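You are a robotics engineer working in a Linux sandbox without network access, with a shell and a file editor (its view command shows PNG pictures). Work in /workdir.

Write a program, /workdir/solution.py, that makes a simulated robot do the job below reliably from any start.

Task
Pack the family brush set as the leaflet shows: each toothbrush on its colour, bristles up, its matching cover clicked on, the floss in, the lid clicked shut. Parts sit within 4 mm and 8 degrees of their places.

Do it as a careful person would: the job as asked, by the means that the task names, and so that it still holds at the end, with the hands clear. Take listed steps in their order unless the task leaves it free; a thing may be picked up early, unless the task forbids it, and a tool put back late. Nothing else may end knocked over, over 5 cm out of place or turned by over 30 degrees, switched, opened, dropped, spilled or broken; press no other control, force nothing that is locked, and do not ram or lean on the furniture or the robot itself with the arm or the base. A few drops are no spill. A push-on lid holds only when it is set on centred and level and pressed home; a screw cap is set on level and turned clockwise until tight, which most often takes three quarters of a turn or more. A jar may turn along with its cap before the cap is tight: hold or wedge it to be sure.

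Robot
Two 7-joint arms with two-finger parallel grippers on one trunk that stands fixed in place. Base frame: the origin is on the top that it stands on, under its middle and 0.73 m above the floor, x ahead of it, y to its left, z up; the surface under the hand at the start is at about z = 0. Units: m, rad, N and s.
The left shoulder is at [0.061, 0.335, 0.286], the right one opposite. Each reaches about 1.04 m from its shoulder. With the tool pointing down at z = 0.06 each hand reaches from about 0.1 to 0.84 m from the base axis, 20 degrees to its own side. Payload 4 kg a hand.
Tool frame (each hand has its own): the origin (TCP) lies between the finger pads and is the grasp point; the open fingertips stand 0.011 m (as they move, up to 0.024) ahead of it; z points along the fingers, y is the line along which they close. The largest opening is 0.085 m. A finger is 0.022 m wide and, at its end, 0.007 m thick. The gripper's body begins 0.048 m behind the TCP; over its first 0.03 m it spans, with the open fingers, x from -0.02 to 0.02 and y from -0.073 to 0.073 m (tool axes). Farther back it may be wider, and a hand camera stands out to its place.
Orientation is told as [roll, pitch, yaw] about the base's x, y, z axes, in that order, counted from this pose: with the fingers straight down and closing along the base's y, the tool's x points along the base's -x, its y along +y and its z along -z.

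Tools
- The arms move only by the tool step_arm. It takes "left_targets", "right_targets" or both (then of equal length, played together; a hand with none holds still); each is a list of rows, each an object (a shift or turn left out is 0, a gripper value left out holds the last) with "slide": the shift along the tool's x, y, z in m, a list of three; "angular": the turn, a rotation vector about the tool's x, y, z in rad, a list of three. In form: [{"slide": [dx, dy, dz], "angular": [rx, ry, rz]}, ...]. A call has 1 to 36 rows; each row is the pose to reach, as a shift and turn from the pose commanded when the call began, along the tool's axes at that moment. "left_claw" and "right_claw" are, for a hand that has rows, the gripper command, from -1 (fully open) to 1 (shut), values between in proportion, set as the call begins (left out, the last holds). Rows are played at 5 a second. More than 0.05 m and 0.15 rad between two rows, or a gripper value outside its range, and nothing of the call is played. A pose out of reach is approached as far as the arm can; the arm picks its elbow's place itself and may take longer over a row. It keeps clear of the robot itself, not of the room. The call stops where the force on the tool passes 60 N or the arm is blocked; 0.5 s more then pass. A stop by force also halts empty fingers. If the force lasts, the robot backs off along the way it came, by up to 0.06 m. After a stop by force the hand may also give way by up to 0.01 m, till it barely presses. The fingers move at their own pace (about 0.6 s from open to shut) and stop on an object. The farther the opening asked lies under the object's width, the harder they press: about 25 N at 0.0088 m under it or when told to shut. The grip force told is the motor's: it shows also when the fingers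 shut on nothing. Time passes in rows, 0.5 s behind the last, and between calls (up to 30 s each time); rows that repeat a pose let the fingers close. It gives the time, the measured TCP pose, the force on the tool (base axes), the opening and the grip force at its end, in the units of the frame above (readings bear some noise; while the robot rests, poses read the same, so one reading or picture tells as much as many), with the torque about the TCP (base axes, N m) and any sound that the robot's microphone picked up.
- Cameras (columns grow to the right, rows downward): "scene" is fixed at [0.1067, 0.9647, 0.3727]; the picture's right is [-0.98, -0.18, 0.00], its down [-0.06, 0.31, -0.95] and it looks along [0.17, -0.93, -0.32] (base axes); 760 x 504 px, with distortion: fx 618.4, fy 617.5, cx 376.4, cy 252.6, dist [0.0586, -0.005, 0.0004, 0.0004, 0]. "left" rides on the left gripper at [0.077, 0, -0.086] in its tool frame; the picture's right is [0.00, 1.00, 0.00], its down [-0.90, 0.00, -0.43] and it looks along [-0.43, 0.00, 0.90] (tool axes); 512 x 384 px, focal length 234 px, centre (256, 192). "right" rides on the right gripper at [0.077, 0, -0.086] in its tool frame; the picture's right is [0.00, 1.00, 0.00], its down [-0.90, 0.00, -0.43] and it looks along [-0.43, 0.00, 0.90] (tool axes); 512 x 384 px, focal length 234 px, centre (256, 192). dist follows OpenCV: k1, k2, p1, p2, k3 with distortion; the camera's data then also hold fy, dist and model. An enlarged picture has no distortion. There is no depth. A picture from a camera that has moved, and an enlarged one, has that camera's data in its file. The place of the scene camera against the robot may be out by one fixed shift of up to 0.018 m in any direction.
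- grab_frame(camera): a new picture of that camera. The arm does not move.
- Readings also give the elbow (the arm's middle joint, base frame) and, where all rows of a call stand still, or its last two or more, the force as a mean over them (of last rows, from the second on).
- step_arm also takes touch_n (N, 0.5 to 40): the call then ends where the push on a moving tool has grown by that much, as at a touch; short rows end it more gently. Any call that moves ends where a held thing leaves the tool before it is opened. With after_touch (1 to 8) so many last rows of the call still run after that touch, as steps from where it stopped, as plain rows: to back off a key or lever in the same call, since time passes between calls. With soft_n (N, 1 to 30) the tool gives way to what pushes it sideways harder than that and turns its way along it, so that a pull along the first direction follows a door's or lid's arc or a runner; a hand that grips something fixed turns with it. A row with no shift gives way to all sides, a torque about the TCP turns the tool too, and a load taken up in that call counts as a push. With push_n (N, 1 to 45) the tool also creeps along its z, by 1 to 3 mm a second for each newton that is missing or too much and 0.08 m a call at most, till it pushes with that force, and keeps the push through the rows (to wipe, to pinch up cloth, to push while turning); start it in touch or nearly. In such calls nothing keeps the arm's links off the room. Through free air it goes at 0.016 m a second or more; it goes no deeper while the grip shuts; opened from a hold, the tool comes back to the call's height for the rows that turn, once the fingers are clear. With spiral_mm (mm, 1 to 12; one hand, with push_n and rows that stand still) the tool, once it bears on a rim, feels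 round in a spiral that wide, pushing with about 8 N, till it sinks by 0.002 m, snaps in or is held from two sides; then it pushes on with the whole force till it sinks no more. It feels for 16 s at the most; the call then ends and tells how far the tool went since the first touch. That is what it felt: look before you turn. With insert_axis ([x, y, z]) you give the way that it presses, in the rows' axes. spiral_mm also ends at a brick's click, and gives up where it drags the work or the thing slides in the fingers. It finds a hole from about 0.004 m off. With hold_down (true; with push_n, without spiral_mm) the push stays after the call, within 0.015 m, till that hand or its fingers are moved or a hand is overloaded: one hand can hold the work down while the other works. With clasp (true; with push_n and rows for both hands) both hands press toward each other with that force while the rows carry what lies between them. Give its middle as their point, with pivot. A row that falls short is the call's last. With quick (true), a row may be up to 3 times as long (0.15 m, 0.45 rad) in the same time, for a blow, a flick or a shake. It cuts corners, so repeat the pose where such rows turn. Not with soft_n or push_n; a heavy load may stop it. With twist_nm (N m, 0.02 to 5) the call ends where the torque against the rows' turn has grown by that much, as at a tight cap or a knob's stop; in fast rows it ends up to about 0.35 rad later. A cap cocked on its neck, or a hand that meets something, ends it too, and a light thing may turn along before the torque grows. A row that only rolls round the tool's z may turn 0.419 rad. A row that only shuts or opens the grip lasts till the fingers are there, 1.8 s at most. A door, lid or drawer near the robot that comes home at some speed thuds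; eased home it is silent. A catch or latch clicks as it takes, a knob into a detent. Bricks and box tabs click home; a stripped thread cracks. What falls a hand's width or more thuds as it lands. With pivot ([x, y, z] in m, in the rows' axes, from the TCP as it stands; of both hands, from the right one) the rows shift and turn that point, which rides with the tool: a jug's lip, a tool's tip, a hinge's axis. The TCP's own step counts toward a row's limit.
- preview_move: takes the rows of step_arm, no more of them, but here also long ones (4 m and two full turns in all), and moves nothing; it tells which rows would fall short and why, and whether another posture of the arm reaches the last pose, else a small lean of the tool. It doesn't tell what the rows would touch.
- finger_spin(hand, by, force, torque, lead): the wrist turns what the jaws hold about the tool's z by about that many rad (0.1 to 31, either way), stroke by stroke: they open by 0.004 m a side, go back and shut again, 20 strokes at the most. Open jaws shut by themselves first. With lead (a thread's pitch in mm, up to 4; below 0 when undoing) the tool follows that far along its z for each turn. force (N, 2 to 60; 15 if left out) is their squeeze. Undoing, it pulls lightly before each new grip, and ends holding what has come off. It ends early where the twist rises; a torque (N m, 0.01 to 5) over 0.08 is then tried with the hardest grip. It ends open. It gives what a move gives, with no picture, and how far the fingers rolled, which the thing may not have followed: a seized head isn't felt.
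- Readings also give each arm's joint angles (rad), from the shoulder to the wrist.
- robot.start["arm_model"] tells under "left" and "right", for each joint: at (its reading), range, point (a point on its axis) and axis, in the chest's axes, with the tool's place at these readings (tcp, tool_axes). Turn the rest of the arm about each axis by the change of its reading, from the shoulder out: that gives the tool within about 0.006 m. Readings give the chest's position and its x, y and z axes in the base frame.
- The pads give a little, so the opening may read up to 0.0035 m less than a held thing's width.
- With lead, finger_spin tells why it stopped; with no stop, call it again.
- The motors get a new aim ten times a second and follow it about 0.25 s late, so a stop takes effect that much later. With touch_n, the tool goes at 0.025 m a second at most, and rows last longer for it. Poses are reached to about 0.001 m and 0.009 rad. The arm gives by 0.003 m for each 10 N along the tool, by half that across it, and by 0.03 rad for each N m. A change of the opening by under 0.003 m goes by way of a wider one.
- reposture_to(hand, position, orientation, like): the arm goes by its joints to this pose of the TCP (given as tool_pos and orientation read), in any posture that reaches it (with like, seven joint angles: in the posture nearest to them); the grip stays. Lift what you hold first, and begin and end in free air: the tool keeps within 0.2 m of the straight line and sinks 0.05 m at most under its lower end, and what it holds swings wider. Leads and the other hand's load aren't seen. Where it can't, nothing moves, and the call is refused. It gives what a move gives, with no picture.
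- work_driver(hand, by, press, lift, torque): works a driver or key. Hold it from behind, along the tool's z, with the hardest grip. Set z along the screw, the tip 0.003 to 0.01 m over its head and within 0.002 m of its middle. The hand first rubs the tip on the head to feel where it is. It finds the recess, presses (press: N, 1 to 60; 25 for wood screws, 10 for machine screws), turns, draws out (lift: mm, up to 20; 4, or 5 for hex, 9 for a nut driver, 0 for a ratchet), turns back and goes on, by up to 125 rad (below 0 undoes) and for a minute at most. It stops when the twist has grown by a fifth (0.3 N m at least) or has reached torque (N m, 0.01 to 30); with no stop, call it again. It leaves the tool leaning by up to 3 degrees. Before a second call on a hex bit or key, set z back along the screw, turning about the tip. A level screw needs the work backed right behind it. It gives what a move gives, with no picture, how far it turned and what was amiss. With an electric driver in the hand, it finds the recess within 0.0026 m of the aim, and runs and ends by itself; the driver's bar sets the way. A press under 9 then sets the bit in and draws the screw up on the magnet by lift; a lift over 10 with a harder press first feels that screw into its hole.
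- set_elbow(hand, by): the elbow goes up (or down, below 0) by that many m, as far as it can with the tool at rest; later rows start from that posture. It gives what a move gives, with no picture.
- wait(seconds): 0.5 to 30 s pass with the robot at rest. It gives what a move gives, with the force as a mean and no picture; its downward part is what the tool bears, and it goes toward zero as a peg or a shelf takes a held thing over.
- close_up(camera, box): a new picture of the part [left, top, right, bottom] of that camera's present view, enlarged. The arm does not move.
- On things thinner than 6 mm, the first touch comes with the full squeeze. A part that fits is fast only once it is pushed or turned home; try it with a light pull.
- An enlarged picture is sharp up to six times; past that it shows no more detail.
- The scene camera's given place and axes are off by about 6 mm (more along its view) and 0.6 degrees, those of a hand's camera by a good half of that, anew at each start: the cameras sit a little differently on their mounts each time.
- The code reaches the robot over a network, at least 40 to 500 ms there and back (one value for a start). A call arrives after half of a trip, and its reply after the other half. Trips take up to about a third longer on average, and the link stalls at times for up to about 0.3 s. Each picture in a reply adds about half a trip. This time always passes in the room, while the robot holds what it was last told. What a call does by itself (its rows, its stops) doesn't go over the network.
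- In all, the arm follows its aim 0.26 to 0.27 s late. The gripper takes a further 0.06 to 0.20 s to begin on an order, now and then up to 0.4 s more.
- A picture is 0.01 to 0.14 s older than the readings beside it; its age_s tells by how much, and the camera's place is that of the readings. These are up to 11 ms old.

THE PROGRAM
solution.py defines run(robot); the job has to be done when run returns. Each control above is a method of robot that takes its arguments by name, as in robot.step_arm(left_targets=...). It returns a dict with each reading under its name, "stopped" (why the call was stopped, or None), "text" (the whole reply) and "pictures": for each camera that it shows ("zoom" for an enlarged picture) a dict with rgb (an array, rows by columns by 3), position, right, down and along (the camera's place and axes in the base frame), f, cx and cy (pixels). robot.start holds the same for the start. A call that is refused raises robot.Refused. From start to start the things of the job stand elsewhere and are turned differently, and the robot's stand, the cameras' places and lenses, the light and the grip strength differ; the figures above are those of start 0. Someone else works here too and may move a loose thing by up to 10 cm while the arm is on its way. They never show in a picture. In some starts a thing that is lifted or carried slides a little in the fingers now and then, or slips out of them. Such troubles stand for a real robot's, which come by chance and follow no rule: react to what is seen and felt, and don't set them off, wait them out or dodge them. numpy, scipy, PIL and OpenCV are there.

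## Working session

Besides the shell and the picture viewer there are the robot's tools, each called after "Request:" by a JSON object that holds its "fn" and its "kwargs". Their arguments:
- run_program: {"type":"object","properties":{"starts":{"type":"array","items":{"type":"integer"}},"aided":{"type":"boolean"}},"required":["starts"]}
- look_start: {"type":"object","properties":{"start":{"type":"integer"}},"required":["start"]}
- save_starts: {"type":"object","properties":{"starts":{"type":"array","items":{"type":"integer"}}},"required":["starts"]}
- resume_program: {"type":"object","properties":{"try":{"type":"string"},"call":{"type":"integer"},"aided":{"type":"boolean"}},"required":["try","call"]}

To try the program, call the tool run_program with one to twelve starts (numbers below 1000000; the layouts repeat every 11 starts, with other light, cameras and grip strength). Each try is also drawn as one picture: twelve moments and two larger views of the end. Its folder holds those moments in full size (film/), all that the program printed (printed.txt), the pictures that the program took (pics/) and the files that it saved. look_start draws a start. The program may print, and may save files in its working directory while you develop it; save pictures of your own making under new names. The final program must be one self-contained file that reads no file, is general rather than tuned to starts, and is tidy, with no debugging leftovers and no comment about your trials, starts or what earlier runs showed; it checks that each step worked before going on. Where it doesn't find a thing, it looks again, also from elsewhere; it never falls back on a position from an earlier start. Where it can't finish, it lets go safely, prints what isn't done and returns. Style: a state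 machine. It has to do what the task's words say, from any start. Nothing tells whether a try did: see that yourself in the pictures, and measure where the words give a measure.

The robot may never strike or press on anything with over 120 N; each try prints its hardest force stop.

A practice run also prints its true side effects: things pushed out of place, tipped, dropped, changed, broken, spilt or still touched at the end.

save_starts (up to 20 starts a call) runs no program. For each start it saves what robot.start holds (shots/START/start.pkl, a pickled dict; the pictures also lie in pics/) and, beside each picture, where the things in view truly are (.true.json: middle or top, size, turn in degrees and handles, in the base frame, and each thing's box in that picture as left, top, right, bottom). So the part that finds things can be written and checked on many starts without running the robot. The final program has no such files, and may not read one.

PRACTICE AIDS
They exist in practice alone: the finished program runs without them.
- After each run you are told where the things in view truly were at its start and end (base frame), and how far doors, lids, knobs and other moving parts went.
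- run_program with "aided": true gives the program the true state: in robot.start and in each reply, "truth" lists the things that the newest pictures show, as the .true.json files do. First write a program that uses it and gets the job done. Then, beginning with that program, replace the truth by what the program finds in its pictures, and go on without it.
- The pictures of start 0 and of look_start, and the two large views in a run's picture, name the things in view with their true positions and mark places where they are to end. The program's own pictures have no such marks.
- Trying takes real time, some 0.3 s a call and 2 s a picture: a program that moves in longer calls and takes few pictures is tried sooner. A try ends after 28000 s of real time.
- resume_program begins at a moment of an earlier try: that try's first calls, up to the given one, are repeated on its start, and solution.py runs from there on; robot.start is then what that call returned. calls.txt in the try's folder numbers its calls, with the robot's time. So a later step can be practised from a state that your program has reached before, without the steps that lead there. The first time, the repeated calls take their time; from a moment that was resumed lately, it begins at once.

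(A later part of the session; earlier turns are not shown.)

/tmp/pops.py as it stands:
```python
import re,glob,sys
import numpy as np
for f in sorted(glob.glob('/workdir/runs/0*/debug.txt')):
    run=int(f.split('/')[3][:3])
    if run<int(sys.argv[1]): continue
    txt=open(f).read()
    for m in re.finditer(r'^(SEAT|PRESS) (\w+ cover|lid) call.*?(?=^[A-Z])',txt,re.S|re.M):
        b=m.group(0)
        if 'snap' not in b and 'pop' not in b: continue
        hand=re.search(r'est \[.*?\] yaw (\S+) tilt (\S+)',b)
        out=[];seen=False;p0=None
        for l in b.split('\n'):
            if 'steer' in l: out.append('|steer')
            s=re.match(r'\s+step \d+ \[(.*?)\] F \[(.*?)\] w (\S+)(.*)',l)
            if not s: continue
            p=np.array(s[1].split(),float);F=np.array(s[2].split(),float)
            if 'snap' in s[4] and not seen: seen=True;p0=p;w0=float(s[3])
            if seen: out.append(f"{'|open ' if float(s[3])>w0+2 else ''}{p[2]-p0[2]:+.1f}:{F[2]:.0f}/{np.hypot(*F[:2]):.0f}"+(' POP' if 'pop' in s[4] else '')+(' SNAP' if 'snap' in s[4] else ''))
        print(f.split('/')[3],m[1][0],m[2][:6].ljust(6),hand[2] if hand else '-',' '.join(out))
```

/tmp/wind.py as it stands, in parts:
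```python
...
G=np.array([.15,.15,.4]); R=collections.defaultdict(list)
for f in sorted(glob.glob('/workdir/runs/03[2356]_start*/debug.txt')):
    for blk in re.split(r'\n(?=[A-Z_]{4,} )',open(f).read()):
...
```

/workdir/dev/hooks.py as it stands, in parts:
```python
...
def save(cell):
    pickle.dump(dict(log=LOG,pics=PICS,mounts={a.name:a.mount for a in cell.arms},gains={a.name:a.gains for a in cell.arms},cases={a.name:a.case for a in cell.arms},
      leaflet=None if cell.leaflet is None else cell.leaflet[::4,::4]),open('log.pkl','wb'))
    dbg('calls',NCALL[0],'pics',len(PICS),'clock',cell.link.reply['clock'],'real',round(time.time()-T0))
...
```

Request:
{"fn": "run_program", "kwargs": {"starts": [200,201,202,203,204,205,206,207,208,209,210]}}

```text
start 200: the program ran to its end; ended at 856 s after 698 calls; force stops 0; side effects: none; picture: runs/037_start200/film.png
truly, at the start (base frame, m): blue toothbrush middle [0.265, 0.229, 0.026], turned -90.0 degrees; pink toothbrush middle [0.365, 0.229, 0.026], turned -90.0 degrees; green toothbrush middle [0.215, 0.229, 0.026], turned -90.0 degrees; orange toothbrush middle [0.315, 0.229, 0.026], turned -90.0 degrees; floss dispenser middle [0.47, 0.226, 0.015], turned 39.0 degrees; blue head cover middle [0.154, -0.023, 0.007], turned 69.0 degrees; green head cover middle [0.456, 0.048, 0.015], turned -33.0 degrees; orange head cover middle [0.447, -0.151, 0.017], turned 132.0 degrees; brush case lid middle [0.359, -0.33, 0.032], turned 94.0 degrees; brush set board middle [0.31, -0.03, 0.012], turned -90.0 degrees; brush case middle [0.275, -0.03, 0.019], turned -90.0 degrees; brush set leaflet middle [0.612, -0.035, 0.133], turned -92.0 degrees; slip printer middle [0.425, 0.74,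 0.064], turned -90.0 degrees; blue plug middle [0.258, 0.672, 0.006], turned -90.0 degrees
truly, at the end (base frame, m): blue toothbrush middle [0.338, -0.031, 0.026], turned -90.0 degrees; pink toothbrush middle [0.309, -0.032, 0.026], turned -90.0 degrees; green toothbrush middle [0.279, -0.03, 0.026], turned -90.0 degrees; orange toothbrush middle [0.248, -0.03, 0.026], turned -90.0 degrees; floss dispenser middle [0.214, -0.03, 0.023], turned -90.0 degrees; pink head cover middle [0.309, -0.108, 0.028], turned -90.0 degrees; green head cover middle [0.279, -0.106, 0.028], turned 90.0 degrees; orange head cover middle [0.248, -0.107, 0.028], turned 91.0 degrees; brush case lid middle [0.275, -0.03, 0.036], turned -90.0 degrees; blue plug middle [0.258, 0.672, 0.006], turned -90.0 degrees; slip printer middle [0.425, 0.74, 0.064], turned -90.0 degrees
The set is packed and the lid has clicked shut.

start 201: the program ran to its end; ended at 762 s after 702 calls; force stops 0; side effects: none; picture: runs/037_start201/film.png
truly, at the start (base frame, m): blue toothbrush middle [0.265, 0.229, 0.026], turned -90.0 degrees; pink toothbrush middle [0.365, 0.229, 0.026], turned -90.0 degrees; green toothbrush middle [0.215, 0.229, 0.026], turned -90.0 degrees; orange toothbrush middle [0.315, 0.229, 0.026], turned -90.0 degrees; blue head cover middle [0.455, -0.054, 0.015], turned -135.0 degrees; pink head cover middle [0.386, -0.226, 0.017], turned 69.0 degrees; green head cover middle [0.465, -0.226, 0.01], turned 110.0 degrees; orange head cover middle [0.466, 0.198, 0.01], turned 102.0 degrees; brush case lid middle [0.248, -0.38, 0.03], turned -164.0 degrees; brush set board middle [0.31, -0.03, 0.012], turned -90.0 degrees; brush case middle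 [0.275, -0.03, 0.019], turned -90.0 degrees; brush set leaflet middle [0.603, 0.039, 0.133], turned -94.0 degrees; slip printer middle [0.425, 0.74, 0.064], turned -90.0 degrees; blue plug middle [0.258, 0.672, 0.006], turned -90.0 degrees
truly, at the end (base frame, m): blue toothbrush middle [0.338, -0.032, 0.026], turned -90.0 degrees; pink toothbrush middle [0.307, -0.031, 0.026], turned -90.0 degrees; green toothbrush middle [0.277, -0.031, 0.026], turned -90.0 degrees; orange toothbrush middle [0.247, -0.032, 0.026], turned -90.0 degrees; floss dispenser middle [0.213, -0.03, 0.023], turned -90.0 degrees; blue head cover middle [0.338, -0.108, 0.028], turned 90.0 degrees; pink head cover middle [0.307, -0.108, 0.028], turned 90.0 degrees; green head cover middle [0.277, -0.108, 0.028], turned 90.0 degrees; orange head cover middle [0.247, -0.109, 0.028], turned -90.0 degrees; brush case lid middle [0.274, -0.031, 0.036], turned 90.0 degrees; blue plug middle [0.258, 0.672, 0.006], turned -90.0 degrees; slip printer middle [0.425, 0.74, 0.064], turned -90.0 degrees
Could not put it in its place and press it home (pink cover): stopped in row 10 (left hand): the held thing left the tool; the commanded pose is now the measured one
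The set is packed and the lid has clicked shut.

start 202: the program ran to its end; ended at 898 s after 576 calls; force stops 0; side effects: none; picture: runs/037_start202/film.png
truly, at the start (base frame, m): blue toothbrush middle [0.265, 0.329, 0.026], turned -90.0 degrees; pink toothbrush middle [0.365, 0.329, 0.026], turned -90.0 degrees; green toothbrush middle [0.215, 0.329, 0.026], turned -90.0 degrees; orange toothbrush middle [0.315, 0.329, 0.026], turned -90.0 degrees; floss dispenser middle [0.413, 0.322, 0.019], turned -21.0 degrees; pink head cover middle [0.41, 0.134, 0.017], turned -144.0 degrees; green head cover middle [0.399, -0.046, 0.017], turned -47.0 degrees; orange head cover middle [0.428, 0.073, 0.017], turned -22.0 degrees; brush case lid middle [0.331, -0.205, 0.032], turned 104.0 degrees; brush set leaflet middle [0.606, 0.052, 0.133], turned -91.0 degrees; brush set board middle [0.31, 0.07, 0.012], turned -90.0 degrees; brush case middle [0.275, 0.07, 0.019], turned -90.0 degrees; slip printer middle [0.425, 0.84, 0.064], turned -90.0 degrees
truly, at the end (base frame, m): blue toothbrush middle [0.338, 0.07, 0.026], turned -90.0 degrees; pink toothbrush middle [0.308, 0.069, 0.026], turned -91.0 degrees; green toothbrush middle [0.279, 0.069, 0.026], turned -90.0 degrees; orange toothbrush middle [0.248, 0.071, 0.026], turned -90.0 degrees; floss dispenser middle [0.214, 0.07, 0.023], turned -90.0 degrees; blue head cover middle [0.338, -0.007, 0.028], turned 89.0 degrees; pink head cover middle [0.308, -0.008, 0.028], turned -90.0 degrees; green head cover middle [0.279, -0.008, 0.028], turned 90.0 degrees; orange head cover middle [0.248, -0.006, 0.028], turned -89.0 degrees; brush case lid middle [0.276, 0.07, 0.036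], turned 90.0 degrees; slip printer middle [0.425, 0.84, 0.064], turned -90.0 degrees
Could not take it (floss): it is no longer where it was
The set is packed and the lid has clicked shut.

start 203: the program ran to its end; ended at 966 s after 785 calls; force stops 0; side effects: none; picture: runs/037_start203/film.png
truly, at the start (base frame, m): blue toothbrush middle [0.265, 0.329, 0.026], turned -90.0 degrees; pink toothbrush middle [0.365, 0.329, 0.026], turned -90.0 degrees; green toothbrush middle [0.215, 0.329, 0.026], turned -90.0 degrees; orange toothbrush middle [0.315, 0.329, 0.026], turned -90.0 degrees; floss dispenser middle [0.161, 0.242, 0.017], turned -150.0 degrees; blue head cover middle [0.187, -0.12, 0.017], turned 5.0 degrees; pink head cover middle [0.181, 0.354, 0.017], turned -69.0 degrees; green head cover middle [0.334, 0.209, 0.017], turned -13.0 degrees; orange head cover middle [0.466, 0.192, 0.011], turned -65.0 degrees; brush case lid middle [0.36, -0.22, 0.032], turned -85.0 degrees; brush set board middle [0.31, 0.07, 0.012], turned -90.0 degrees; brush case middle [0.275, 0.07, 0.019], turned -90.0 degrees; brush set leaflet middle [0.61, 0.059, 0.133], turned -90.0 degrees; slip printer middle [0.425, 0.84, 0.064], turned -90.0 degrees; blue plug middle [0.258, 0.772, 0.006], turned -90.0 degrees
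truly, at the end (base frame, m): blue toothbrush middle [0.338, 0.071, 0.026], turned -90.0 degrees; pink toothbrush middle [0.308, 0.067, 0.026], turned -90.0 degrees; green toothbrush middle [0.278, 0.07, 0.026], turned -90.0 degrees; orange toothbrush middle [0.248, 0.069, 0.026], turned -90.0 degrees; floss dispenser middle [0.214, 0.069, 0.023], turned -90.0 degrees; blue head cover middle [0.338, -0.006, 0.028], turned 90.0 degrees; pink head cover middle [0.308, -0.01, 0.028], turned 90.0 degrees; green head cover middle [0.278, -0.007, 0.028], turned 90.0 degrees; orange head cover middle [0.247, -0.007, 0.028], turned -90.0 degrees; brush case lid middle [0.275, 0.069, 0.036], turned 90.0 degrees; blue plug middle [0.258, 0.772, 0.006], turned -90.0 degrees; slip printer middle [0.425, 0.84, 0.064], turned -90.0 degrees
The set is packed and the lid has clicked shut.

start 204: the program ran to its end; ended at 749 s after 607 calls; force stops 0; side effects: none; picture: runs/037_start204/film.png
truly, at the start (base frame, m): blue toothbrush middle [0.265, 0.229, 0.026], turned -90.0 degrees; pink toothbrush middle [0.365, 0.229, 0.026], turned -90.0 degrees; green toothbrush middle [0.215, 0.229, 0.026], turned -90.0 degrees; orange toothbrush middle [0.315, 0.229, 0.026], turned -90.0 degrees; floss dispenser middle [0.416, 0.274, 0.019], turned 133.0 degrees; blue head cover middle [0.462, 0.006, 0.01], turned -82.0 degrees; pink head cover middle [0.136, 0.041, 0.007], turned 64.0 degrees; green head cover middle [0.33, -0.168, 0.017], turned -31.0 degrees; orange head cover middle [0.144, -0.112, 0.007], turned -50.0 degrees; brush case lid middle [0.337, -0.358, 0.032], turned 66.0 degrees; slip printer middle [0.425, 0.74, 0.064], turned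 -90.0 degrees; brush set leaflet middle [0.591, -0.004, 0.133], turned -89.0 degrees; brush set board middle [0.31, -0.03, 0.012], turned -90.0 degrees; brush case middle [0.275, -0.03, 0.019], turned -90.0 degrees; blue plug middle [0.258, 0.672, 0.006], turned -90.0 degrees
truly, at the end (base frame, m): blue toothbrush middle [0.338, -0.031, 0.026], turned -90.0 degrees; pink toothbrush middle [0.308, -0.032, 0.026], turned -90.0 degrees; green toothbrush middle [0.278, -0.03, 0.026], turned -89.0 degrees; orange toothbrush middle [0.248, -0.032, 0.026], turned -90.0 degrees; floss dispenser middle [0.213, -0.029, 0.023], turned -90.0 degrees; blue head cover middle [0.339, -0.107, 0.028], turned -90.0 degrees; pink head cover middle [0.307, -0.108, 0.028], turned 91.0 degrees; green head cover middle [0.279, -0.106, 0.028], turned 90.0 degrees; orange head cover middle [0.247, -0.109, 0.028], turned 90.0 degrees; brush case lid middle [0.275, -0.03, 0.036], turned -90.0 degrees; blue plug middle [0.258, 0.672, 0.006], turned -90.0 degrees; slip printer middle [0.425, 0.74, 0.064], turned -90.0 degrees
The set is packed and the lid has clicked shut.

start 205: the program ran to its end; ended at 1129 s after 782 calls; force stops 0; side effects: none; picture: runs/037_start205/film.png
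truly, at the start (base frame, m): blue toothbrush middle [0.215, 0.379, 0.026], turned -90.0 degrees; pink toothbrush middle [0.315, 0.379, 0.026], turned -90.0 degrees; green toothbrush middle [0.165, 0.379, 0.026], turned -90.0 degrees; orange toothbrush middle [0.265, 0.379, 0.026], turned -90.0 degrees; floss dispenser middle [0.382, 0.339, 0.019], turned -115.0 degrees; blue head cover middle [0.411, 0.175, 0.013], turned 35.0 degrees; pink head cover middle [0.359, -0.025, 0.017], turned 151.0 degrees; green head cover middle [0.414, 0.127, 0.011], turned -44.0 degrees; orange head cover middle [0.372, 0.456, 0.017], turned -44.0 degrees; brush case lid middle [0.193, -0.116, 0.032], turned -169.0 degrees; brush set leaflet middle [0.557, 0.148, 0.133], turned -87.0 degrees; brush set board middle [0.26, 0.12, 0.012], turned -90.0 degrees; brush case middle [0.225, 0.12, 0.019], turned -90.0 degrees; slip printer middle [0.375, 0.89, 0.064], turned -90.0 degrees
truly, at the end (base frame, m): blue toothbrush middle [0.288, 0.122, 0.026], turned -91.0 degrees; pink toothbrush middle [0.259, 0.121, 0.026], turned -90.0 degrees; green toothbrush middle [0.228, 0.119, 0.026], turned -90.0 degrees; orange toothbrush middle [0.199, 0.12, 0.026], turned -90.0 degrees; floss dispenser middle [0.164, 0.121, 0.023], turned -90.0 degrees; blue head cover middle [0.287, 0.045, 0.028], turned -90.0 degrees; pink head cover middle [0.258, 0.045, 0.028], turned -91.0 degrees; green head cover middle [0.228, 0.042, 0.028], turned 90.0 degrees; orange head cover middle [0.198, 0.043, 0.028], turned -90.0 degrees; brush case lid middle [0.226, 0.121, 0.036], turned 90.0 degrees
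Could not find a part and measure how it lies (green brush): the right arm has no free way
Could not put it in its place and press it home (green cover): stopped in row 9 (left hand): the held thing left the tool; the commanded pose is now the measured one
The set is packed and the lid has clicked shut.

start 206: the program ran to its end; ended at 849 s after 646 calls; force stops 0; side effects: none; picture: runs/037_start206/film.png
truly, at the start (base frame, m): blue toothbrush middle [0.265, 0.329, 0.026], turned -90.0 degrees; pink toothbrush middle [0.365, 0.329, 0.026], turned -90.0 degrees; green toothbrush middle [0.215, 0.329, 0.026], turned -90.0 degrees; orange toothbrush middle [0.315, 0.329, 0.026], turned -90.0 degrees; floss dispenser middle [0.461, 0.148, 0.016], turned -103.0 degrees; blue head cover middle [0.412, 0.31, 0.017], turned -88.0 degrees; pink head cover middle [0.418, 0.415, 0.017], turned -43.0 degrees; green head cover middle [0.456, -0.058, 0.015], turned 45.0 degrees; orange head cover middle [0.439, -0.141, 0.017], turned -4.0 degrees; brush case lid middle [0.244, -0.273, 0.031], turned 80.0 degrees; brush set board middle [0.31, 0.07, 0.012], turned -90.0 degrees; brush case middle [0.275, 0.07, 0.019], turned -90.0 degrees; brush set leaflet middle [0.61, 0.146, 0.133], turned -90.0 degrees; slip printer middle [0.425, 0.84, 0.064], turned -90.0 degrees; blue plug middle [0.258, 0.772, 0.006], turned -90.0 degrees
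truly, at the end (base frame, m): blue toothbrush middle [0.339, 0.069, 0.026], turned -90.0 degrees; pink toothbrush middle [0.308, 0.068, 0.026], turned -90.0 degrees; green toothbrush middle [0.278, 0.07, 0.026], turned -90.0 degrees; orange toothbrush middle [0.248, 0.069, 0.026], turned -90.0 degrees; floss dispenser middle [0.215, 0.069, 0.023], turned -90.0 degrees; blue head cover middle [0.339, -0.008, 0.028], turned -90.0 degrees; pink head cover middle [0.308, -0.009, 0.028], turned -89.0 degrees; green head cover middle [0.278, -0.007, 0.028], turned 89.0 degrees; orange head cover middle [0.248, -0.008, 0.028], turned -90.0 degrees; brush case lid middle [0.276, 0.07, 0.036], turned 90.0 degrees
The set is packed and the lid has clicked shut.

start 207: the program ran to its end; ended at 780 s after 690 calls; force stops 0; side effects: none; picture: runs/037_start207/film.png
truly, at the start (base frame, m): blue toothbrush middle [0.265, 0.429, 0.026], turned -90.0 degrees; pink toothbrush middle [0.365, 0.429, 0.026], turned -90.0 degrees; green toothbrush middle [0.215, 0.429, 0.026], turned -90.0 degrees; orange toothbrush middle [0.315, 0.429, 0.026], turned -90.0 degrees; blue head cover middle [0.389, 0.308, 0.017], turned 94.0 degrees; pink head cover middle [0.435, 0.349, 0.017], turned 7.0 degrees; green head cover middle [0.398, -0.014, 0.017], turned -116.0 degrees; orange head cover middle [0.418, -0.081, 0.017], turned 27.0 degrees; brush case lid middle [0.241, -0.113, 0.032], turned -15.0 degrees; brush case middle [0.275, 0.17, 0.019], turned -90.0 degrees; brush set board middle [0.31, 0.17, 0.012], turned -90.0 degrees; brush set leaflet middle [0.598, 0.207, 0.133], turned -95.0 degrees
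truly, at the end (base frame, m): blue toothbrush middle [0.337, 0.167, 0.026], turned -90.0 degrees; pink toothbrush middle [0.307, 0.169, 0.026], turned -90.0 degrees; green toothbrush middle [0.278, 0.169, 0.026], turned -90.0 degrees; orange toothbrush middle [0.248, 0.167, 0.026], turned -90.0 degrees; floss dispenser middle [0.214, 0.169, 0.023], turned -90.0 degrees; blue head cover middle [0.337, 0.091, 0.028], turned 90.0 degrees; pink head cover middle [0.308, 0.092, 0.028], turned 90.0 degrees; green head cover middle [0.278, 0.092, 0.028], turned -90.0 degrees; orange head cover middle [0.248, 0.091, 0.028], turned 91.0 degrees; brush case lid middle [0.275, 0.169, 0.036], turned 90.0 degrees; slip printer middle [0.425, 0.94, 0.064], turned -90.0 degrees
The set is packed and the lid has clicked shut.

start 208: the program ran to its end; ended at 871 s after 661 calls; force stops 0; side effects: none; picture: runs/037_start208/film.png
truly, at the start (base frame, m): blue toothbrush middle [0.265, 0.429, 0.026], turned -90.0 degrees; pink toothbrush middle [0.365, 0.429, 0.026], turned -90.0 degrees; green toothbrush middle [0.215, 0.429, 0.026], turned -90.0 degrees; orange toothbrush middle [0.315, 0.429, 0.026], turned -90.0 degrees; floss dispenser middle [0.172, 0.471, 0.019], turned 107.0 degrees; blue head cover middle [0.229, -0.144, 0.017], turned 131.0 degrees; pink head cover middle [0.465, 0.446, 0.011], turned -60.0 degrees; green head cover middle [0.435, 0.388, 0.017], turned -12.0 degrees; orange head cover middle [0.302, 0.038, 0.017], turned -13.0 degrees; brush case lid middle [0.358, -0.119, 0.032], turned -89.0 degrees; brush set board middle [0.31, 0.17, 0.012], turned -90.0 degrees; brush case middle [0.275, 0.17, 0.019], turned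 -90.0 degrees; brush set leaflet middle [0.613, 0.217, 0.133], turned -90.0 degrees; slip printer middle [0.425, 0.94, 0.064], turned -90.0 degrees
truly, at the end (base frame, m): blue toothbrush middle [0.338, 0.169, 0.026], turned -90.0 degrees; pink toothbrush middle [0.307, 0.169, 0.026], turned -90.0 degrees; green toothbrush middle [0.278, 0.168, 0.026], turned -90.0 degrees; orange toothbrush middle [0.247, 0.169, 0.026], turned -90.0 degrees; floss dispenser middle [0.214, 0.17, 0.023], turned -90.0 degrees; blue head cover middle [0.338, 0.093, 0.028], turned 89.0 degrees; pink head cover middle [0.307, 0.092, 0.028], turned -91.0 degrees; green head cover middle [0.278, 0.091, 0.028], turned -90.0 degrees; orange head cover middle [0.247, 0.092, 0.028], turned 89.0 degrees; brush case lid middle [0.275, 0.169, 0.036], turned 90.0 degrees
Could not put it in its place and press it home (pink cover): stopped in row 9 (left hand): the held thing left the tool; the commanded pose is now the measured one
The set is packed and the lid has clicked shut.

start 209: the program ran to its end; ended at 801 s after 654 calls; force stops 0; side effects: none; picture: runs/037_start209/film.png
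truly, at the start (base frame, m): blue toothbrush middle [0.265, 0.429, 0.026], turned -90.0 degrees; pink toothbrush middle [0.365, 0.429, 0.026], turned -90.0 degrees; green toothbrush middle [0.215, 0.429, 0.026], turned -90.0 degrees; orange toothbrush middle [0.315, 0.429, 0.026], turned -90.0 degrees; floss dispenser middle [0.433, 0.367, 0.019], turned -70.0 degrees; pink head cover middle [0.456, 0.17, 0.015], turned 127.0 degrees; green head cover middle [0.417, 0.235, 0.017], turned 87.0 degrees; orange head cover middle [0.164, 0.023, 0.015], turned 177.0 degrees; brush case lid middle [0.345, -0.161, 0.032], turned 28.0 degrees; brush case middle [0.275, 0.17, 0.019], turned -90.0 degrees; brush set board middle [0.31, 0.17, 0.012], turned -90.0 degrees; brush set leaflet middle [0.606, 0.216, 0.133], turned -87.0 degrees; slip printer middle [0.425, 0.94, 0.064], turned -90.0 degrees; blue plug middle [0.258, 0.872, 0.006], turned -90.0 degrees
truly, at the end (base frame, m): blue toothbrush middle [0.338, 0.17, 0.026], turned -90.0 degrees; pink toothbrush middle [0.309, 0.168, 0.026], turned -90.0 degrees; green toothbrush middle [0.279, 0.169, 0.026], turned -90.0 degrees; orange toothbrush middle [0.248, 0.167, 0.026], turned -90.0 degrees; floss dispenser middle [0.215, 0.17, 0.023], turned -90.0 degrees; blue head cover middle [0.339, 0.093, 0.028], turned 90.0 degrees; pink head cover middle [0.309, 0.091, 0.028], turned 90.0 degrees; green head cover middle [0.279, 0.092, 0.028], turned 90.0 degrees; orange head cover middle [0.248, 0.091, 0.028], turned -91.0 degrees; brush case lid middle [0.276, 0.17, 0.036], turned 90.0 degrees; blue plug middle [0.258, 0.872, 0.006], turned -90.0 degrees; slip printer middle [0.425, 0.94, 0.064], turned -90.0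 degrees
The set is packed and the lid has clicked shut.

start 210: the program ran to its end; ended at 1041 s after 657 calls; force stops 0; side effects: none; picture: runs/037_start210/film.png
truly, at the start (base frame, m): blue toothbrush middle [0.265, 0.429, 0.026], turned -90.0 degrees; pink toothbrush middle [0.365, 0.429, 0.026], turned -90.0 degrees; green toothbrush middle [0.215, 0.429, 0.026], turned -90.0 degrees; orange toothbrush middle [0.315, 0.429, 0.026], turned -90.0 degrees; floss dispenser middle [0.085, 0.231, 0.009], turned -175.0 degrees; blue head cover middle [0.42, 0.084, 0.017], turned 29.0 degrees; pink head cover middle [0.455, 0.171, 0.015], turned 133.0 degrees; green head cover middle [0.281, 0.304, 0.017], turned -176.0 degrees; orange head cover middle [0.428, 0.422, 0.017], turned 103.0 degrees; brush case lid middle [0.331, -0.159, 0.032], turned 30.0 degrees; brush case middle [0.275, 0.17, 0.019], turned -90.0 degrees; brush set board middle [0.31, 0.17, 0.012], turned -90.0 degrees; brush set leaflet middle [0.603, 0.283, 0.133], turned -88.0 degrees
truly, at the end (base frame, m): blue toothbrush middle [0.338, 0.171, 0.026], turned -89.0 degrees; pink toothbrush middle [0.307, 0.17, 0.026], turned -89.0 degrees; green toothbrush middle [0.277, 0.168, 0.026], turned -90.0 degrees; orange toothbrush middle [0.247, 0.169, 0.026], turned -90.0 degrees; floss dispenser middle [0.213, 0.17, 0.023], turned -90.0 degrees; blue head cover middle [0.338, 0.094, 0.028], turned 90.0 degrees; pink head cover middle [0.308, 0.093, 0.028], turned 90.0 degrees; green head cover middle [0.277, 0.092, 0.028], turned 90.0 degrees; orange head cover middle [0.246, 0.092, 0.028], turned -90.0 degrees; brush case lid middle [0.274, 0.17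, 0.036], turned 90.0 degrees; slip printer middle [0.425, 0.94, 0.064], turned -90.0 degrees
Could not take it (orange cover): the fingers closed to 0.0 mm
The set is packed and the lid has clicked shut.
```

```bash
cd /workdir; python3 /tmp/pops.py 37 | cut -c1-200; sed -i 's/03\[2356\]/037/' /tmp/wind.py; python3 /tmp/wind.py; grep -c '^PRESS' runs/037_*/debug.txt; grep -c '^SEAT' runs/037_*/debug.txt
```

```text
037_start200 S orange 0.3 +0.0:9/0 SNAP -0.1:0/2 |steer -0.2:3/1 |open -1.0:0/1
037_start200 S green  0.0 +0.0:11/2 SNAP +0.2:3/1 |steer |open -0.9:0/0
037_start200 S pink c 0.4 +0.0:8/2 SNAP +0.1:3/0 |steer |open -0.9:0/1
037_start200 S blue c 0.4 +0.0:11/3 SNAP +0.2:3/0 |steer |open -1.1:-0/1
037_start200 S lid    0.4 +0.0:17/3 SNAP +0.1:2/2 |open +0.0:-0/0
037_start201 S orange 0.1 +0.0:10/0 SNAP +0.2:3/1 |steer |open +0.1:0/1
037_start201 S green  0.3 +0.0:10/1 SNAP +0.1:4/1 |steer +0.0:5/1 |open -0.1:1/1
037_start201 S pink c 0.2 +0.0:10/1 SNAP +0.1:4/1 +0.2:3/2 |steer |open -0.9:-1/0
037_start201 S blue c 0.2 +0.0:9/1 SNAP +0.1:3/0 |steer |open +0.1:1/0
037_start201 S lid    2.7 +0.0:10/1 SNAP +0.0:1/1 |open -0.1:-0/1
037_start202 S orange 0.3 +0.0:10/1 SNAP +0.1:2/0 |steer |open -1.0:0/1
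037_start202 S green  0.2 +0.0:10/1 SNAP +0.4:3/1 |steer |open -0.7:-1/1
037_start202 S pink c 0.0 +0.0:12/2 SNAP +0.4:2/2 |steer |open -1.0:1/1
037_start202 S blue c 0.3 +0.0:10/1 SNAP +0.1:5/1 +0.2:4/1 |steer |open -0.2:-0/0
037_start202 S lid    0.0 +0.0:15/3 SNAP +0.0:6/2 +0.1:1/0 |open +0.0:-0/1
037_start203 P orange - +0.0:16/2 SNAP +0.6:6/2 +1.3:3/1
037_start203 S green  0.1 +0.0:10/1 SNAP +0.2:5/1 +0.9:0/1 |steer +0.9:-0/1 |open +0.8:0/0
037_start203 S pink c 0.1 +0.0:12/1 SNAP +0.3:3/1 |steer +0.3:3/1 |open -1.4:-1/1
037_start203 S blue c 0.4 +0.0:10/1 SNAP +0.1:5/2 +0.2:2/1 |steer +0.2:3/1 |open -1.3:-0/1
037_start203 S lid    0.2 +0.0:14/1 SNAP +0.0:5/1 +0.0:3/3 |open +0.0:-1/1
037_start204 S orange 0.1 +0.0:10/0 SNAP +0.2:8/0 +0.4:1/1 |steer |open +0.4:0/0
037_start204 S green  2.4 +0.0:10/2 SNAP +0.1:4/1 |steer |open +0.1:-1/0
037_start204 S pink c 0.3 +0.0:9/1 SNAP +0.1:6/1 +0.2:3/2 |steer |open -0.9:-0/0
037_start204 S blue c 0.2 +0.0:9/0 SNAP +0.1:3/0 |steer |open +0.0:-0/1
037_start204 S lid    0.2 +0.0:17/2 SNAP +0.1:4/1 |open -1.0:-0/0
037_start205 S orange 0.2 +0.0:8/0 SNAP +0.1:6/0 +0.1:-0/1 |steer |open +0.0:0/1
037_start205 S green  0.1 +0.0:9/1 SNAP +0.2:1/1 |steer |open +0.1:1/1
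037_start205 S pink c 0.4 +0.0:8/1 SNAP +0.1:4/1 +0.1:3/1 |steer |open -0.1:-1/1
037_start205 S blue c 0.1 +0.0:8/3 SNAP +0.3:4/1 |steer +0.3:2/2 |open -0.6:-1/0
037_start205 S lid    0.1 +0.0:14/1 SNAP +0.0:-0/2 |open +0.0:-0/0
037_start206 S orange 0.4 +0.0:9/1 SNAP +0.2:4/1 +0.2:4/1 |steer |open -0.2:0/1
037_start206 S green  0.3 +0.0:9/1 SNAP +0.1:6/1 +0.2:4/0 |steer |open -0.7:0/0
037_start206 S pink c 0.1 +0.0:8/0 SNAP +0.1:3/2 |steer |open -1.1:0/1
037_start206 S blue c 0.6 +0.0:8/1 SNAP +0.1:4/1 +0.1:3/1 |steer |open -1.4:0/1
037_start206 S lid    0.3 +0.0:12/1 SNAP +0.1:2/2 |open -2.0:-0/2
037_start207 S orange 0.1 +0.0:10/0 SNAP +0.0:0/1 |steer |open +0.0:0/0
037_start207 S green  0.0 +0.0:11/2 SNAP +0.2:3/1 |steer |open -1.0:0/0
037_start207 S pink c 0.3 +0.0:11/1 SNAP +0.4:2/2 |steer +0.3:2/1 |open -1.1:0/1
037_start207 S blue c 0.3 +0.0:8/1 SNAP +0.1:4/0 |steer |open -1.1:-0/0
037_start207 S lid    0.1 +0.0:11/3 SNAP +0.0:7/2 +0.0:3/2 |open -0.1:-0/1
037_start208 S orange 0.3 +0.0:9/1 SNAP +0.1:4/1 |steer |open -0.7:0/0
037_start208 S green  0.2 +0.0:11/1 SNAP +0.3:0/0 |steer |open +0.3:0/1
037_start208 S pink c 0.1 +0.0:10/1 SNAP +0.3:3/0 |steer |open -1.0:-0/1
037_start208 S blue c 0.3 +0.0:11/2 SNAP +0.4:3/1 |steer +0.7:4/1 |open -0.3:1/0
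037_start208 S lid    2.3 +0.0:11/2 SNAP +0.0:6/1 +0.1:2/2 |open -0.9:-1/1
037_start209 S orange 0.2 +0.0:8/2 SNAP +0.2:0/0 |steer |open -0.1:0/0
037_start209 S green  0.2 +0.0:9/2 SNAP +0.2:1/1 |steer |open +0.1:0/0
037_start209 S pink c 0.1 +0.0:10/1 SNAP +0.3:0/1 |steer |open -0.3:0/1
037_start209 S blue c 0.5 +0.0:10/1 SNAP +0.2:2/1 |steer +0.2:3/0 |open -0.8:0/1
037_start209 S lid    0.3 +0.0:13/3 SNAP +0.1:4/2 |open -2.1:-0/1
037_start210 S orange 0.2 +0.0:9/2 SNAP +0.1:1/0 |steer |open +0.0:-0/0
037_start210 S green  0.2 +0.0:8/1 SNAP +0.1:5/1 +0.1:3/0 |steer |open -0.9:1/1
037_start210 S pink c 0.4 +0.0:10/2 SNAP +0.1:4/1 +0.1:4/1 +0.2:2/1 |steer |open -0.4:-1/1
037_start210 S blue c 0.3 +0.0:9/1 SNAP +0.1:6/2 +0.2:5/1 +0.2:3/0 |steer |open -0.1:0/1
037_start210 S lid    0.5 +0.0:14/3 SNAP +0.0:8/2 +0.0:2/3 |open -1.0:0/0
SEAT brush 47 wound pos 0.5 force 0.05 | at peak 0.57 after ease 0.74 slope -0.86 resid 0.6 | rise [0.   0.   0.14 0.4 ] F peak 7.7 F after 1st ease [0.4  2.9  5.34] pops 0.0
SEAT cover 44 wound pos 0.72 force 0.15 | at peak 0.61 after ease 0.65 slope -0.23 resid 0.62 | rise [0.1 0.2 0.4 0.9] F peak 9.9 F after 1st ease [0.53 3.35 5.44] pops 0.0
SEAT floss 11 wound pos 0.49 force 0.06 | at peak 0.54 after ease 0.59 slope -0.7 resid 0.48 | rise [0.1 0.1 0.3 0.9] F peak 7.6 F after 1st ease [0.8 3.3 4.4] pops 0.0
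SEAT lid 11 wound pos 0.82 force 0.41 | at peak 0.5 after ease 0.52 slope -0.21 resid 0.48 | rise [0.  0.1 0.1 0.1] F peak 13.5 F after 1st ease [0.8 3.8 7. ] pops 0.0
PRESS cover 1 wound pos 1.45 force 0.0 | at peak 0.32 after ease 1.41 slope 0.9 resid 0.54 | rise [1.3 1.3 1.3 1.3] F peak 16.2 F after 1st ease [6.4 6.4 6.4] pops 0.0
[]
runs/037_start200/debug.txt:0
runs/037_start201/debug.txt:0
runs/037_start202/debug.txt:0
runs/037_start203/debug.txt:1
runs/037_start204/debug.txt:0
runs/037_start205/debug.txt:0
runs/037_start206/debug.txt:0
runs/037_start207/debug.txt:0
runs/037_start208/debug.txt:0
runs/037_start209/debug.txt:0
runs/037_start210/debug.txt:0
runs/037_start200/debug.txt:11
runs/037_start201/debug.txt:11
runs/037_start202/debug.txt:10
runs/037_start203/debug.txt:11
runs/037_start204/debug.txt:10
runs/037_start205/debug.txt:11
runs/037_start206/debug.txt:11
runs/037_start207/debug.txt:12
runs/037_start208/debug.txt:11
runs/037_start209/debug.txt:10
runs/037_start210/debug.txt:10
```

View /workdir/runs/037_start200/film.png

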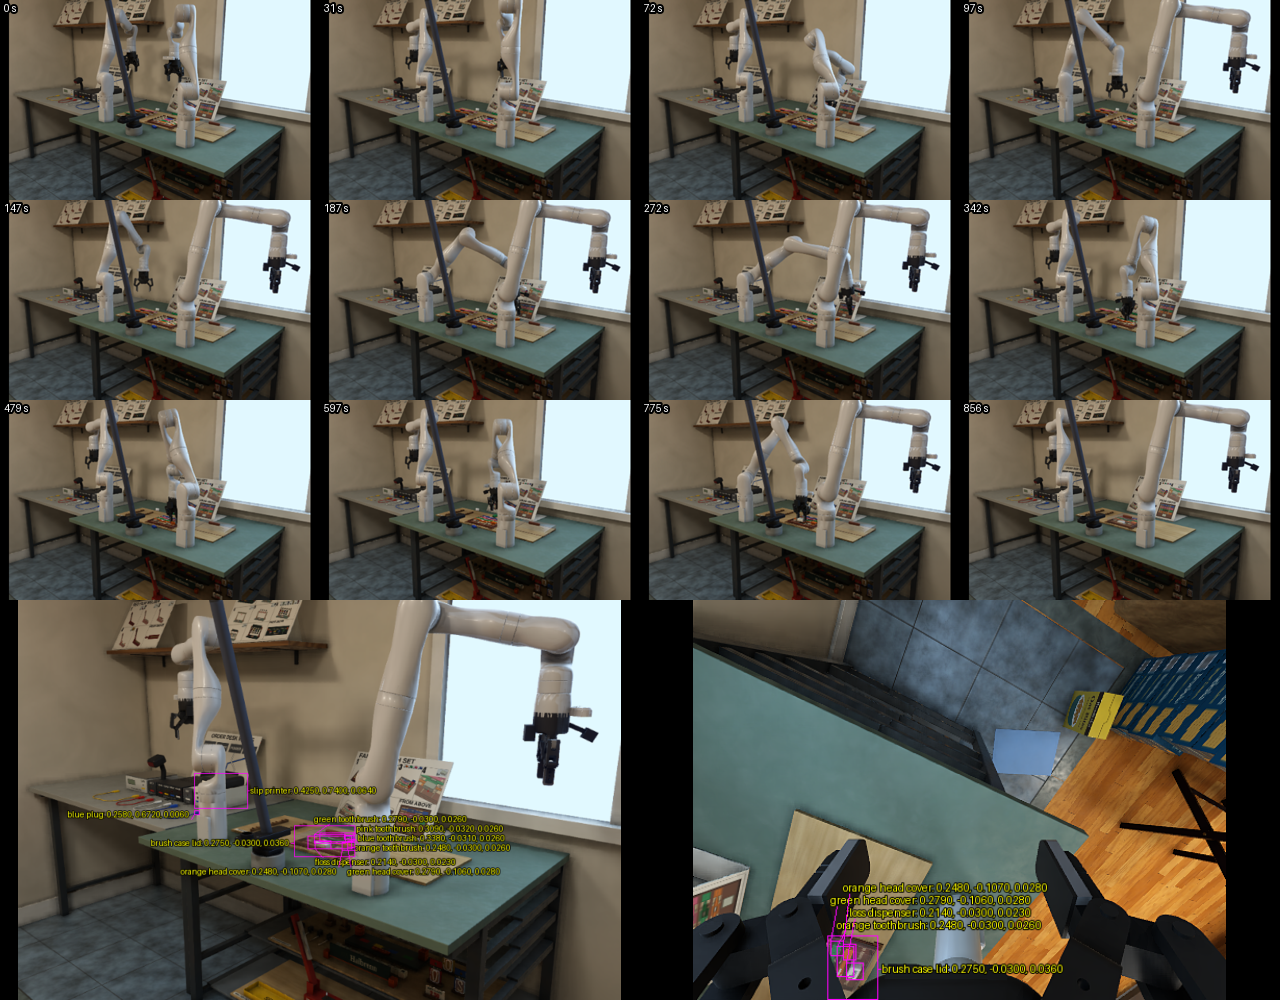

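```bash
cd /workdir; cat dev/show.sh; awk '/^SEAT orange cover/{f=1} f{print; n++} n>50{exit}' runs/037_start203/debug.txt | cut -c1-220
```

```text
#!/bin/bash
# show.sh run start [from-regex] [lines]
sed -n "/${3:-^PICK}/,\$p" /workdir/runs/$(printf %03d $1)_start$2/debug.txt | grep -v "  step" | cut -c1-${W:-190} | head -${4:-200}
SEAT orange cover call 420 t 538
   look_at_brush orange brush pics [76] [ 0.4 -0.5  0. ] rot [-0.   0.   0.1] share 0.95/162 
   in hand: chosen [-0.1  0.9  0.3] rot [-0. -0.  0.] ['0.99', '0.99', '0.99', '0.99'] slid [-0.1  1.4 -0.2] rot [-2.6 -0.   0.1] pic 77 est [221.9  -4.7  59.3] yaw 89.8 tilt 0.2 
      step feel [248.7  -8.   53.9]
      step 429 [248.6 -10.2  54.9] F [ 0.4 -0.1  0.8] w 36.3 stopped in row 9 (left hand):  
      step 430 [248.6 -10.3  54.8] F [-0.7  1.1  2.3] w 36.3  
      step 431 [248.6 -10.2  54.7] F [ 0.4 -0.5  5.9] w 36.3  
      step 432 [248.7 -10.1  54.6] F [-0.8 -1.2  8.4] w 36.3  
      step 433 [248.7 -10.2  54.6] F [-0.4  1.1 10.3] w 36.3  
      step 434 [248.8 -10.4  54.5] F [-1.7  4.4 16.5] w 36.3  
      step 435 [248.9 -10.6  54.5] F [-0.8  2.2 15.7] w 36.3  
      step 436 [248.8 -10.7  54.4] F [ 1.5  1.6 16.5] w 36.3  
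      step 437 [248.7 -10.7  54.3] F [ 0.2  1.5 19.8] w 36.3  
      step 438 [248.8 -10.8  54.1] F [ 0.   2.  21.4] w 36.3  
      step 439 [247.7  -8.9  54. ] F [0.4 0.8 4.9] w 36.3  
      step 440 [247.8  -9.   54.1] F [-1.   0.2  3.3] w 36.3  
      step 441 [247.9  -9.   53.2] F [ 1.1 -0.4  0.4] w 40.2  
VERIFY orange cover call 442 t 566
   verify orange cover pics [78, 79, 80] seat[-1.8  1.4  0.8] rot [0.  0.  0.1] share 0.96/174 
   verify green brush pics [78, 79, 80] seat[-2.7 -1.  -0.2] rot [0.  0.  0.1] share 0.88/649 
   verify orange brush pics [78, 79, 80] seat[ 0.6  0.  -0.5] rot [ 0.  -0.  -0.7] share 0.93/414 
SEARCH green brush call 452 t 572
   examine green brush pics [81, 82, 83] seat[-2.8 -1.  -0.2] rot [0.  0.  0.1] share 0.89/560 
   plan left cost 0.6 grip [ 5.  0. 20.] z [0.0, 0.0, -1.0] x [-1.0, 0.0, 0.0] w 12 open 28 SEAT (2 calls)
PICK green brush call 464 t 579
   pick green brush pics [84] [-0.1  0.   0. ] rot [-0.  0.  0.] share 0.88/204  bias [-1.1 -0.6  0. ]
      step feel [278.9  71.4  45.8]
      step 470 [277.8  70.8  46.7] F [ 0.2  0.2 -0.1] w 28.1  
      step steer [278.9  71.4  45.8]
      step 471 [279.4  71.3  46. ] F [-0.2 -1.4  1.4] w 28.1  
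      step 472 [279.3  71.   46.3] F [-0.9 -0.6  4.8] w 12.0  
SEAT green brush call 473 t 595
   in hand: chosen [-0.1  0.2  0.1] rot [-0.   0.2  0.1] ['0.89', '0.89', '0.89', '0.88'] slid [-0.   0.2  0.4] rot [0.  0.7 0.1] pic 85 est [278.9  71.6  56.5] yaw 90.1 tilt 0.4 
      step feel [278.1  74.1  46.9]
      step 480 [277.7  75.1  46.8] F [ 0.3 -0.4  0.3] w 12.0  
      step 481 [277.9  74.8  46.4] F [-0.4 -0.7  1.8] w 12.0  
      step 482 [277.8  74.8  46.4] F [ 0.  -0.5  2.1] w 12.0  
      step 483 [277.4  74.7  46.4] F [0.9 0.7 5. ] w 12.0  
      step 484 [277.4  74.7  46.4] F [-1.4  1.4 12.6] w 12.0  
      step 485 [276.5  74.4  46.5] F [ 1.3 -0.8  0.4] w 12.0  
      step 486 [276.3  75.5  46.4] F [ 1.1 -0.1  0. ] w 15.7  
VERIFY green brush call 487 t 611
   verify green brush pics [86, 87, 88] seat[1.5 1.5 0.2] rot [0.  0.  0.1] share 0.88/530 
PRESS orange cover call 498 t 619
   plan left cost 0.0 grip [ 0.   0.  30.5] z [0.0, 0.0, -1.0] x [-1.0, 0.0, 0.0] w 0 open 0 to [247.   -5.5  27.6] yaw 90.0 tilt 0.0 (2 calls)
      step feel [246.1  -6.4  58.6]
      step 505 [247.3  -5.6  59.6] F [ 0.4 -0.5  0.9] w 0.3 stopped in row 10 (left hand): 
      step 506 [247.5  -5.9  59.3] F [-0.5 -0.1  5.5] w 0.3  
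      step 507 [247.6  -6.1  59.3] F [-0.2  0.6  4.8] w 0.3  
      step 508 [247.   -6.4  59.2] F [0.  0.4 6.7] w 0.3  
      step 509 [246.8  -6.3  59.1] F [ 0.3 -0.2  8.1] w 0.3  
```

```bash
cd /workdir; awk '/^PICK orange cover/{f=1} f{print; n++} n>24{exit}' runs/037_start210/debug.txt | cut -c1-220; echo; tail -12 runs/037_start200/debug.txt | cut -c1-200; ls runs/037_start200/pics | tail -6
```

```text
PICK orange cover call 350 t 570
   pick orange cover pics [67] [-0.2 -0.4 -0. ] rot [ 0.  -0.   0.2] share 1.00/112  bias [-0.5  0.3  2.4]
      step feel [429.5 422.2  43.9]
      step 356 [430.3 421.2  44.5] F [ 0.5 -0.3 -0.5] w 52.5  
      step steer [429.5 422.2  43.9]
      step 357 [429.4 421.7  44.3] F [-0.4  0.9 -0.1] w 52.5  
      step 358 [430.3 421.7  47. ] F [ 1.1 -0.1  6.2] w 0.0  
!! Could not take it (orange cover): the fingers closed to 0.0 mm
RECOVER orange cover call 358 t 588
      step 359 [430.  421.7  47.2] F [0.  0.1 1.6] w 0.0  
SEARCH orange cover call 360 t 591
   examine orange cover pics [68, 69, 70] [429.7 418.7  16.2] yaw -76.3 tilt 0.0 share 0.96/364 
   plan left cost 0.7 grip [ 0.   0.  25.1] z [0.0, 0.0, -1.0] x [-0.0, 1.0, 0.0] w 36 open 52 SEAT (2 calls)
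PICK orange cover call 373 t 604
   pick orange cover pics [71] [-0.2 -0.5 -0. ] rot [-0.   0.   0.2] share 1.00/112  bias [-0.8  0.2  1.8]
      step feel [429.9 419.3  43.1]
      step 379 [430.9 420.2  43.4] F [ 0.3 -0.5 -0.4] w 52.1  
      step steer [429.9 419.3  43.1]
      step 380 [429.7 418.4  42.3] F [0.1 0.  0.2] w 52.1  
      step 381 [429.7 418.5  42.2] F [-0.3  0.1 -0.4] w 36.1  
SEAT orange cover call 382 t 621
   look_at_brush orange brush pics [72] [ 0.  -0.1  0. ] rot [ 0.  0. -0.] share 0.94/151 
   in hand: chosen [ 0.1 -0.1  0.1] rot [ 0. -0. -0.] ['0.96', '0.96', '0.96', '0.96'] slid [ 0.1 -0.   0.2] rot [ 0.2 -0.  -0. ] pic 73 est [275.5  91.3  58.3] yaw 90.2 tilt 0.2 
      step feel [247.   92.8  54.1]
      step 391 [246.8  91.9  54.4] F [ 0.1 -0.3  2.4] w 36.1  

      step 676 [275.7 -29.6  72.2] F [-1.  -0.7  8.7] w 15.9  
      step 677 [276.  -29.4  72.2] F [-3.3 -1.7 10.5] w 15.9  
      step 678 [276.  -29.4  72.1] F [-2.5 -0.9 12.9] w 15.9  
      step 679 [276.  -29.2  72.1] F [-2.  -1.  14.3] w 15.9  
      step 680 [275.7 -29.3  71.2] F [-2.9 -0.4 17.3] w 15.9  snap
      step 681 [275.4 -29.6  71.3] F [0.9 1.5 2.4] w 15.9  
      step 682 [275.2 -29.8  71.2] F [ 0.1 -0.4 -0.4] w 20.6  
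SEARCH lid call 683 t 841
   examine lid pics [115, 116, 117] seat[ 0.2 -0.   1. ] rot [ 0.  -0.   0.2] share 0.99/284 
FINISH lid call 694 t 848
!! The set is packed and the lid has clicked shut.
calls 698 pics 118 clock 856.2 real 1048
737_zoom.json
737_zoom.png
741_zoom.json
741_zoom.png
744_zoom.json
744_zoom.png
```

```bash
cd /workdir; cat > /tmp/last.py <<'EOF'
import sys,glob,os
from PIL import Image, ImageDraw
run=sys.argv[1]; ds=sorted(glob.glob(f'/workdir/runs/{run}_start*'))
W,H=512,384; cols=4; rows=(len(ds)+cols-1)//cols
M=Image.new('RGB',(W*cols,H*rows))
for i,d in enumerate(ds):
    ps=sorted(glob.glob(d+'/pics/*.png'),key=lambda p:int(os.path.basename(p).split('_')[0]))
    im=Image.open(ps[int(sys.argv[2]) if len(sys.argv)>2 else -1]).convert('RGB').resize((W,H)); ImageDraw.Draw(im).text((5,5),os.path.basename(d),fill=(255,255,0))
    M.paste(im,(W*(i%cols),H*(i//cols)))
M.save('/tmp/last.png')
EOF
python3 /tmp/last.py 037
```

```text
(no output)
```

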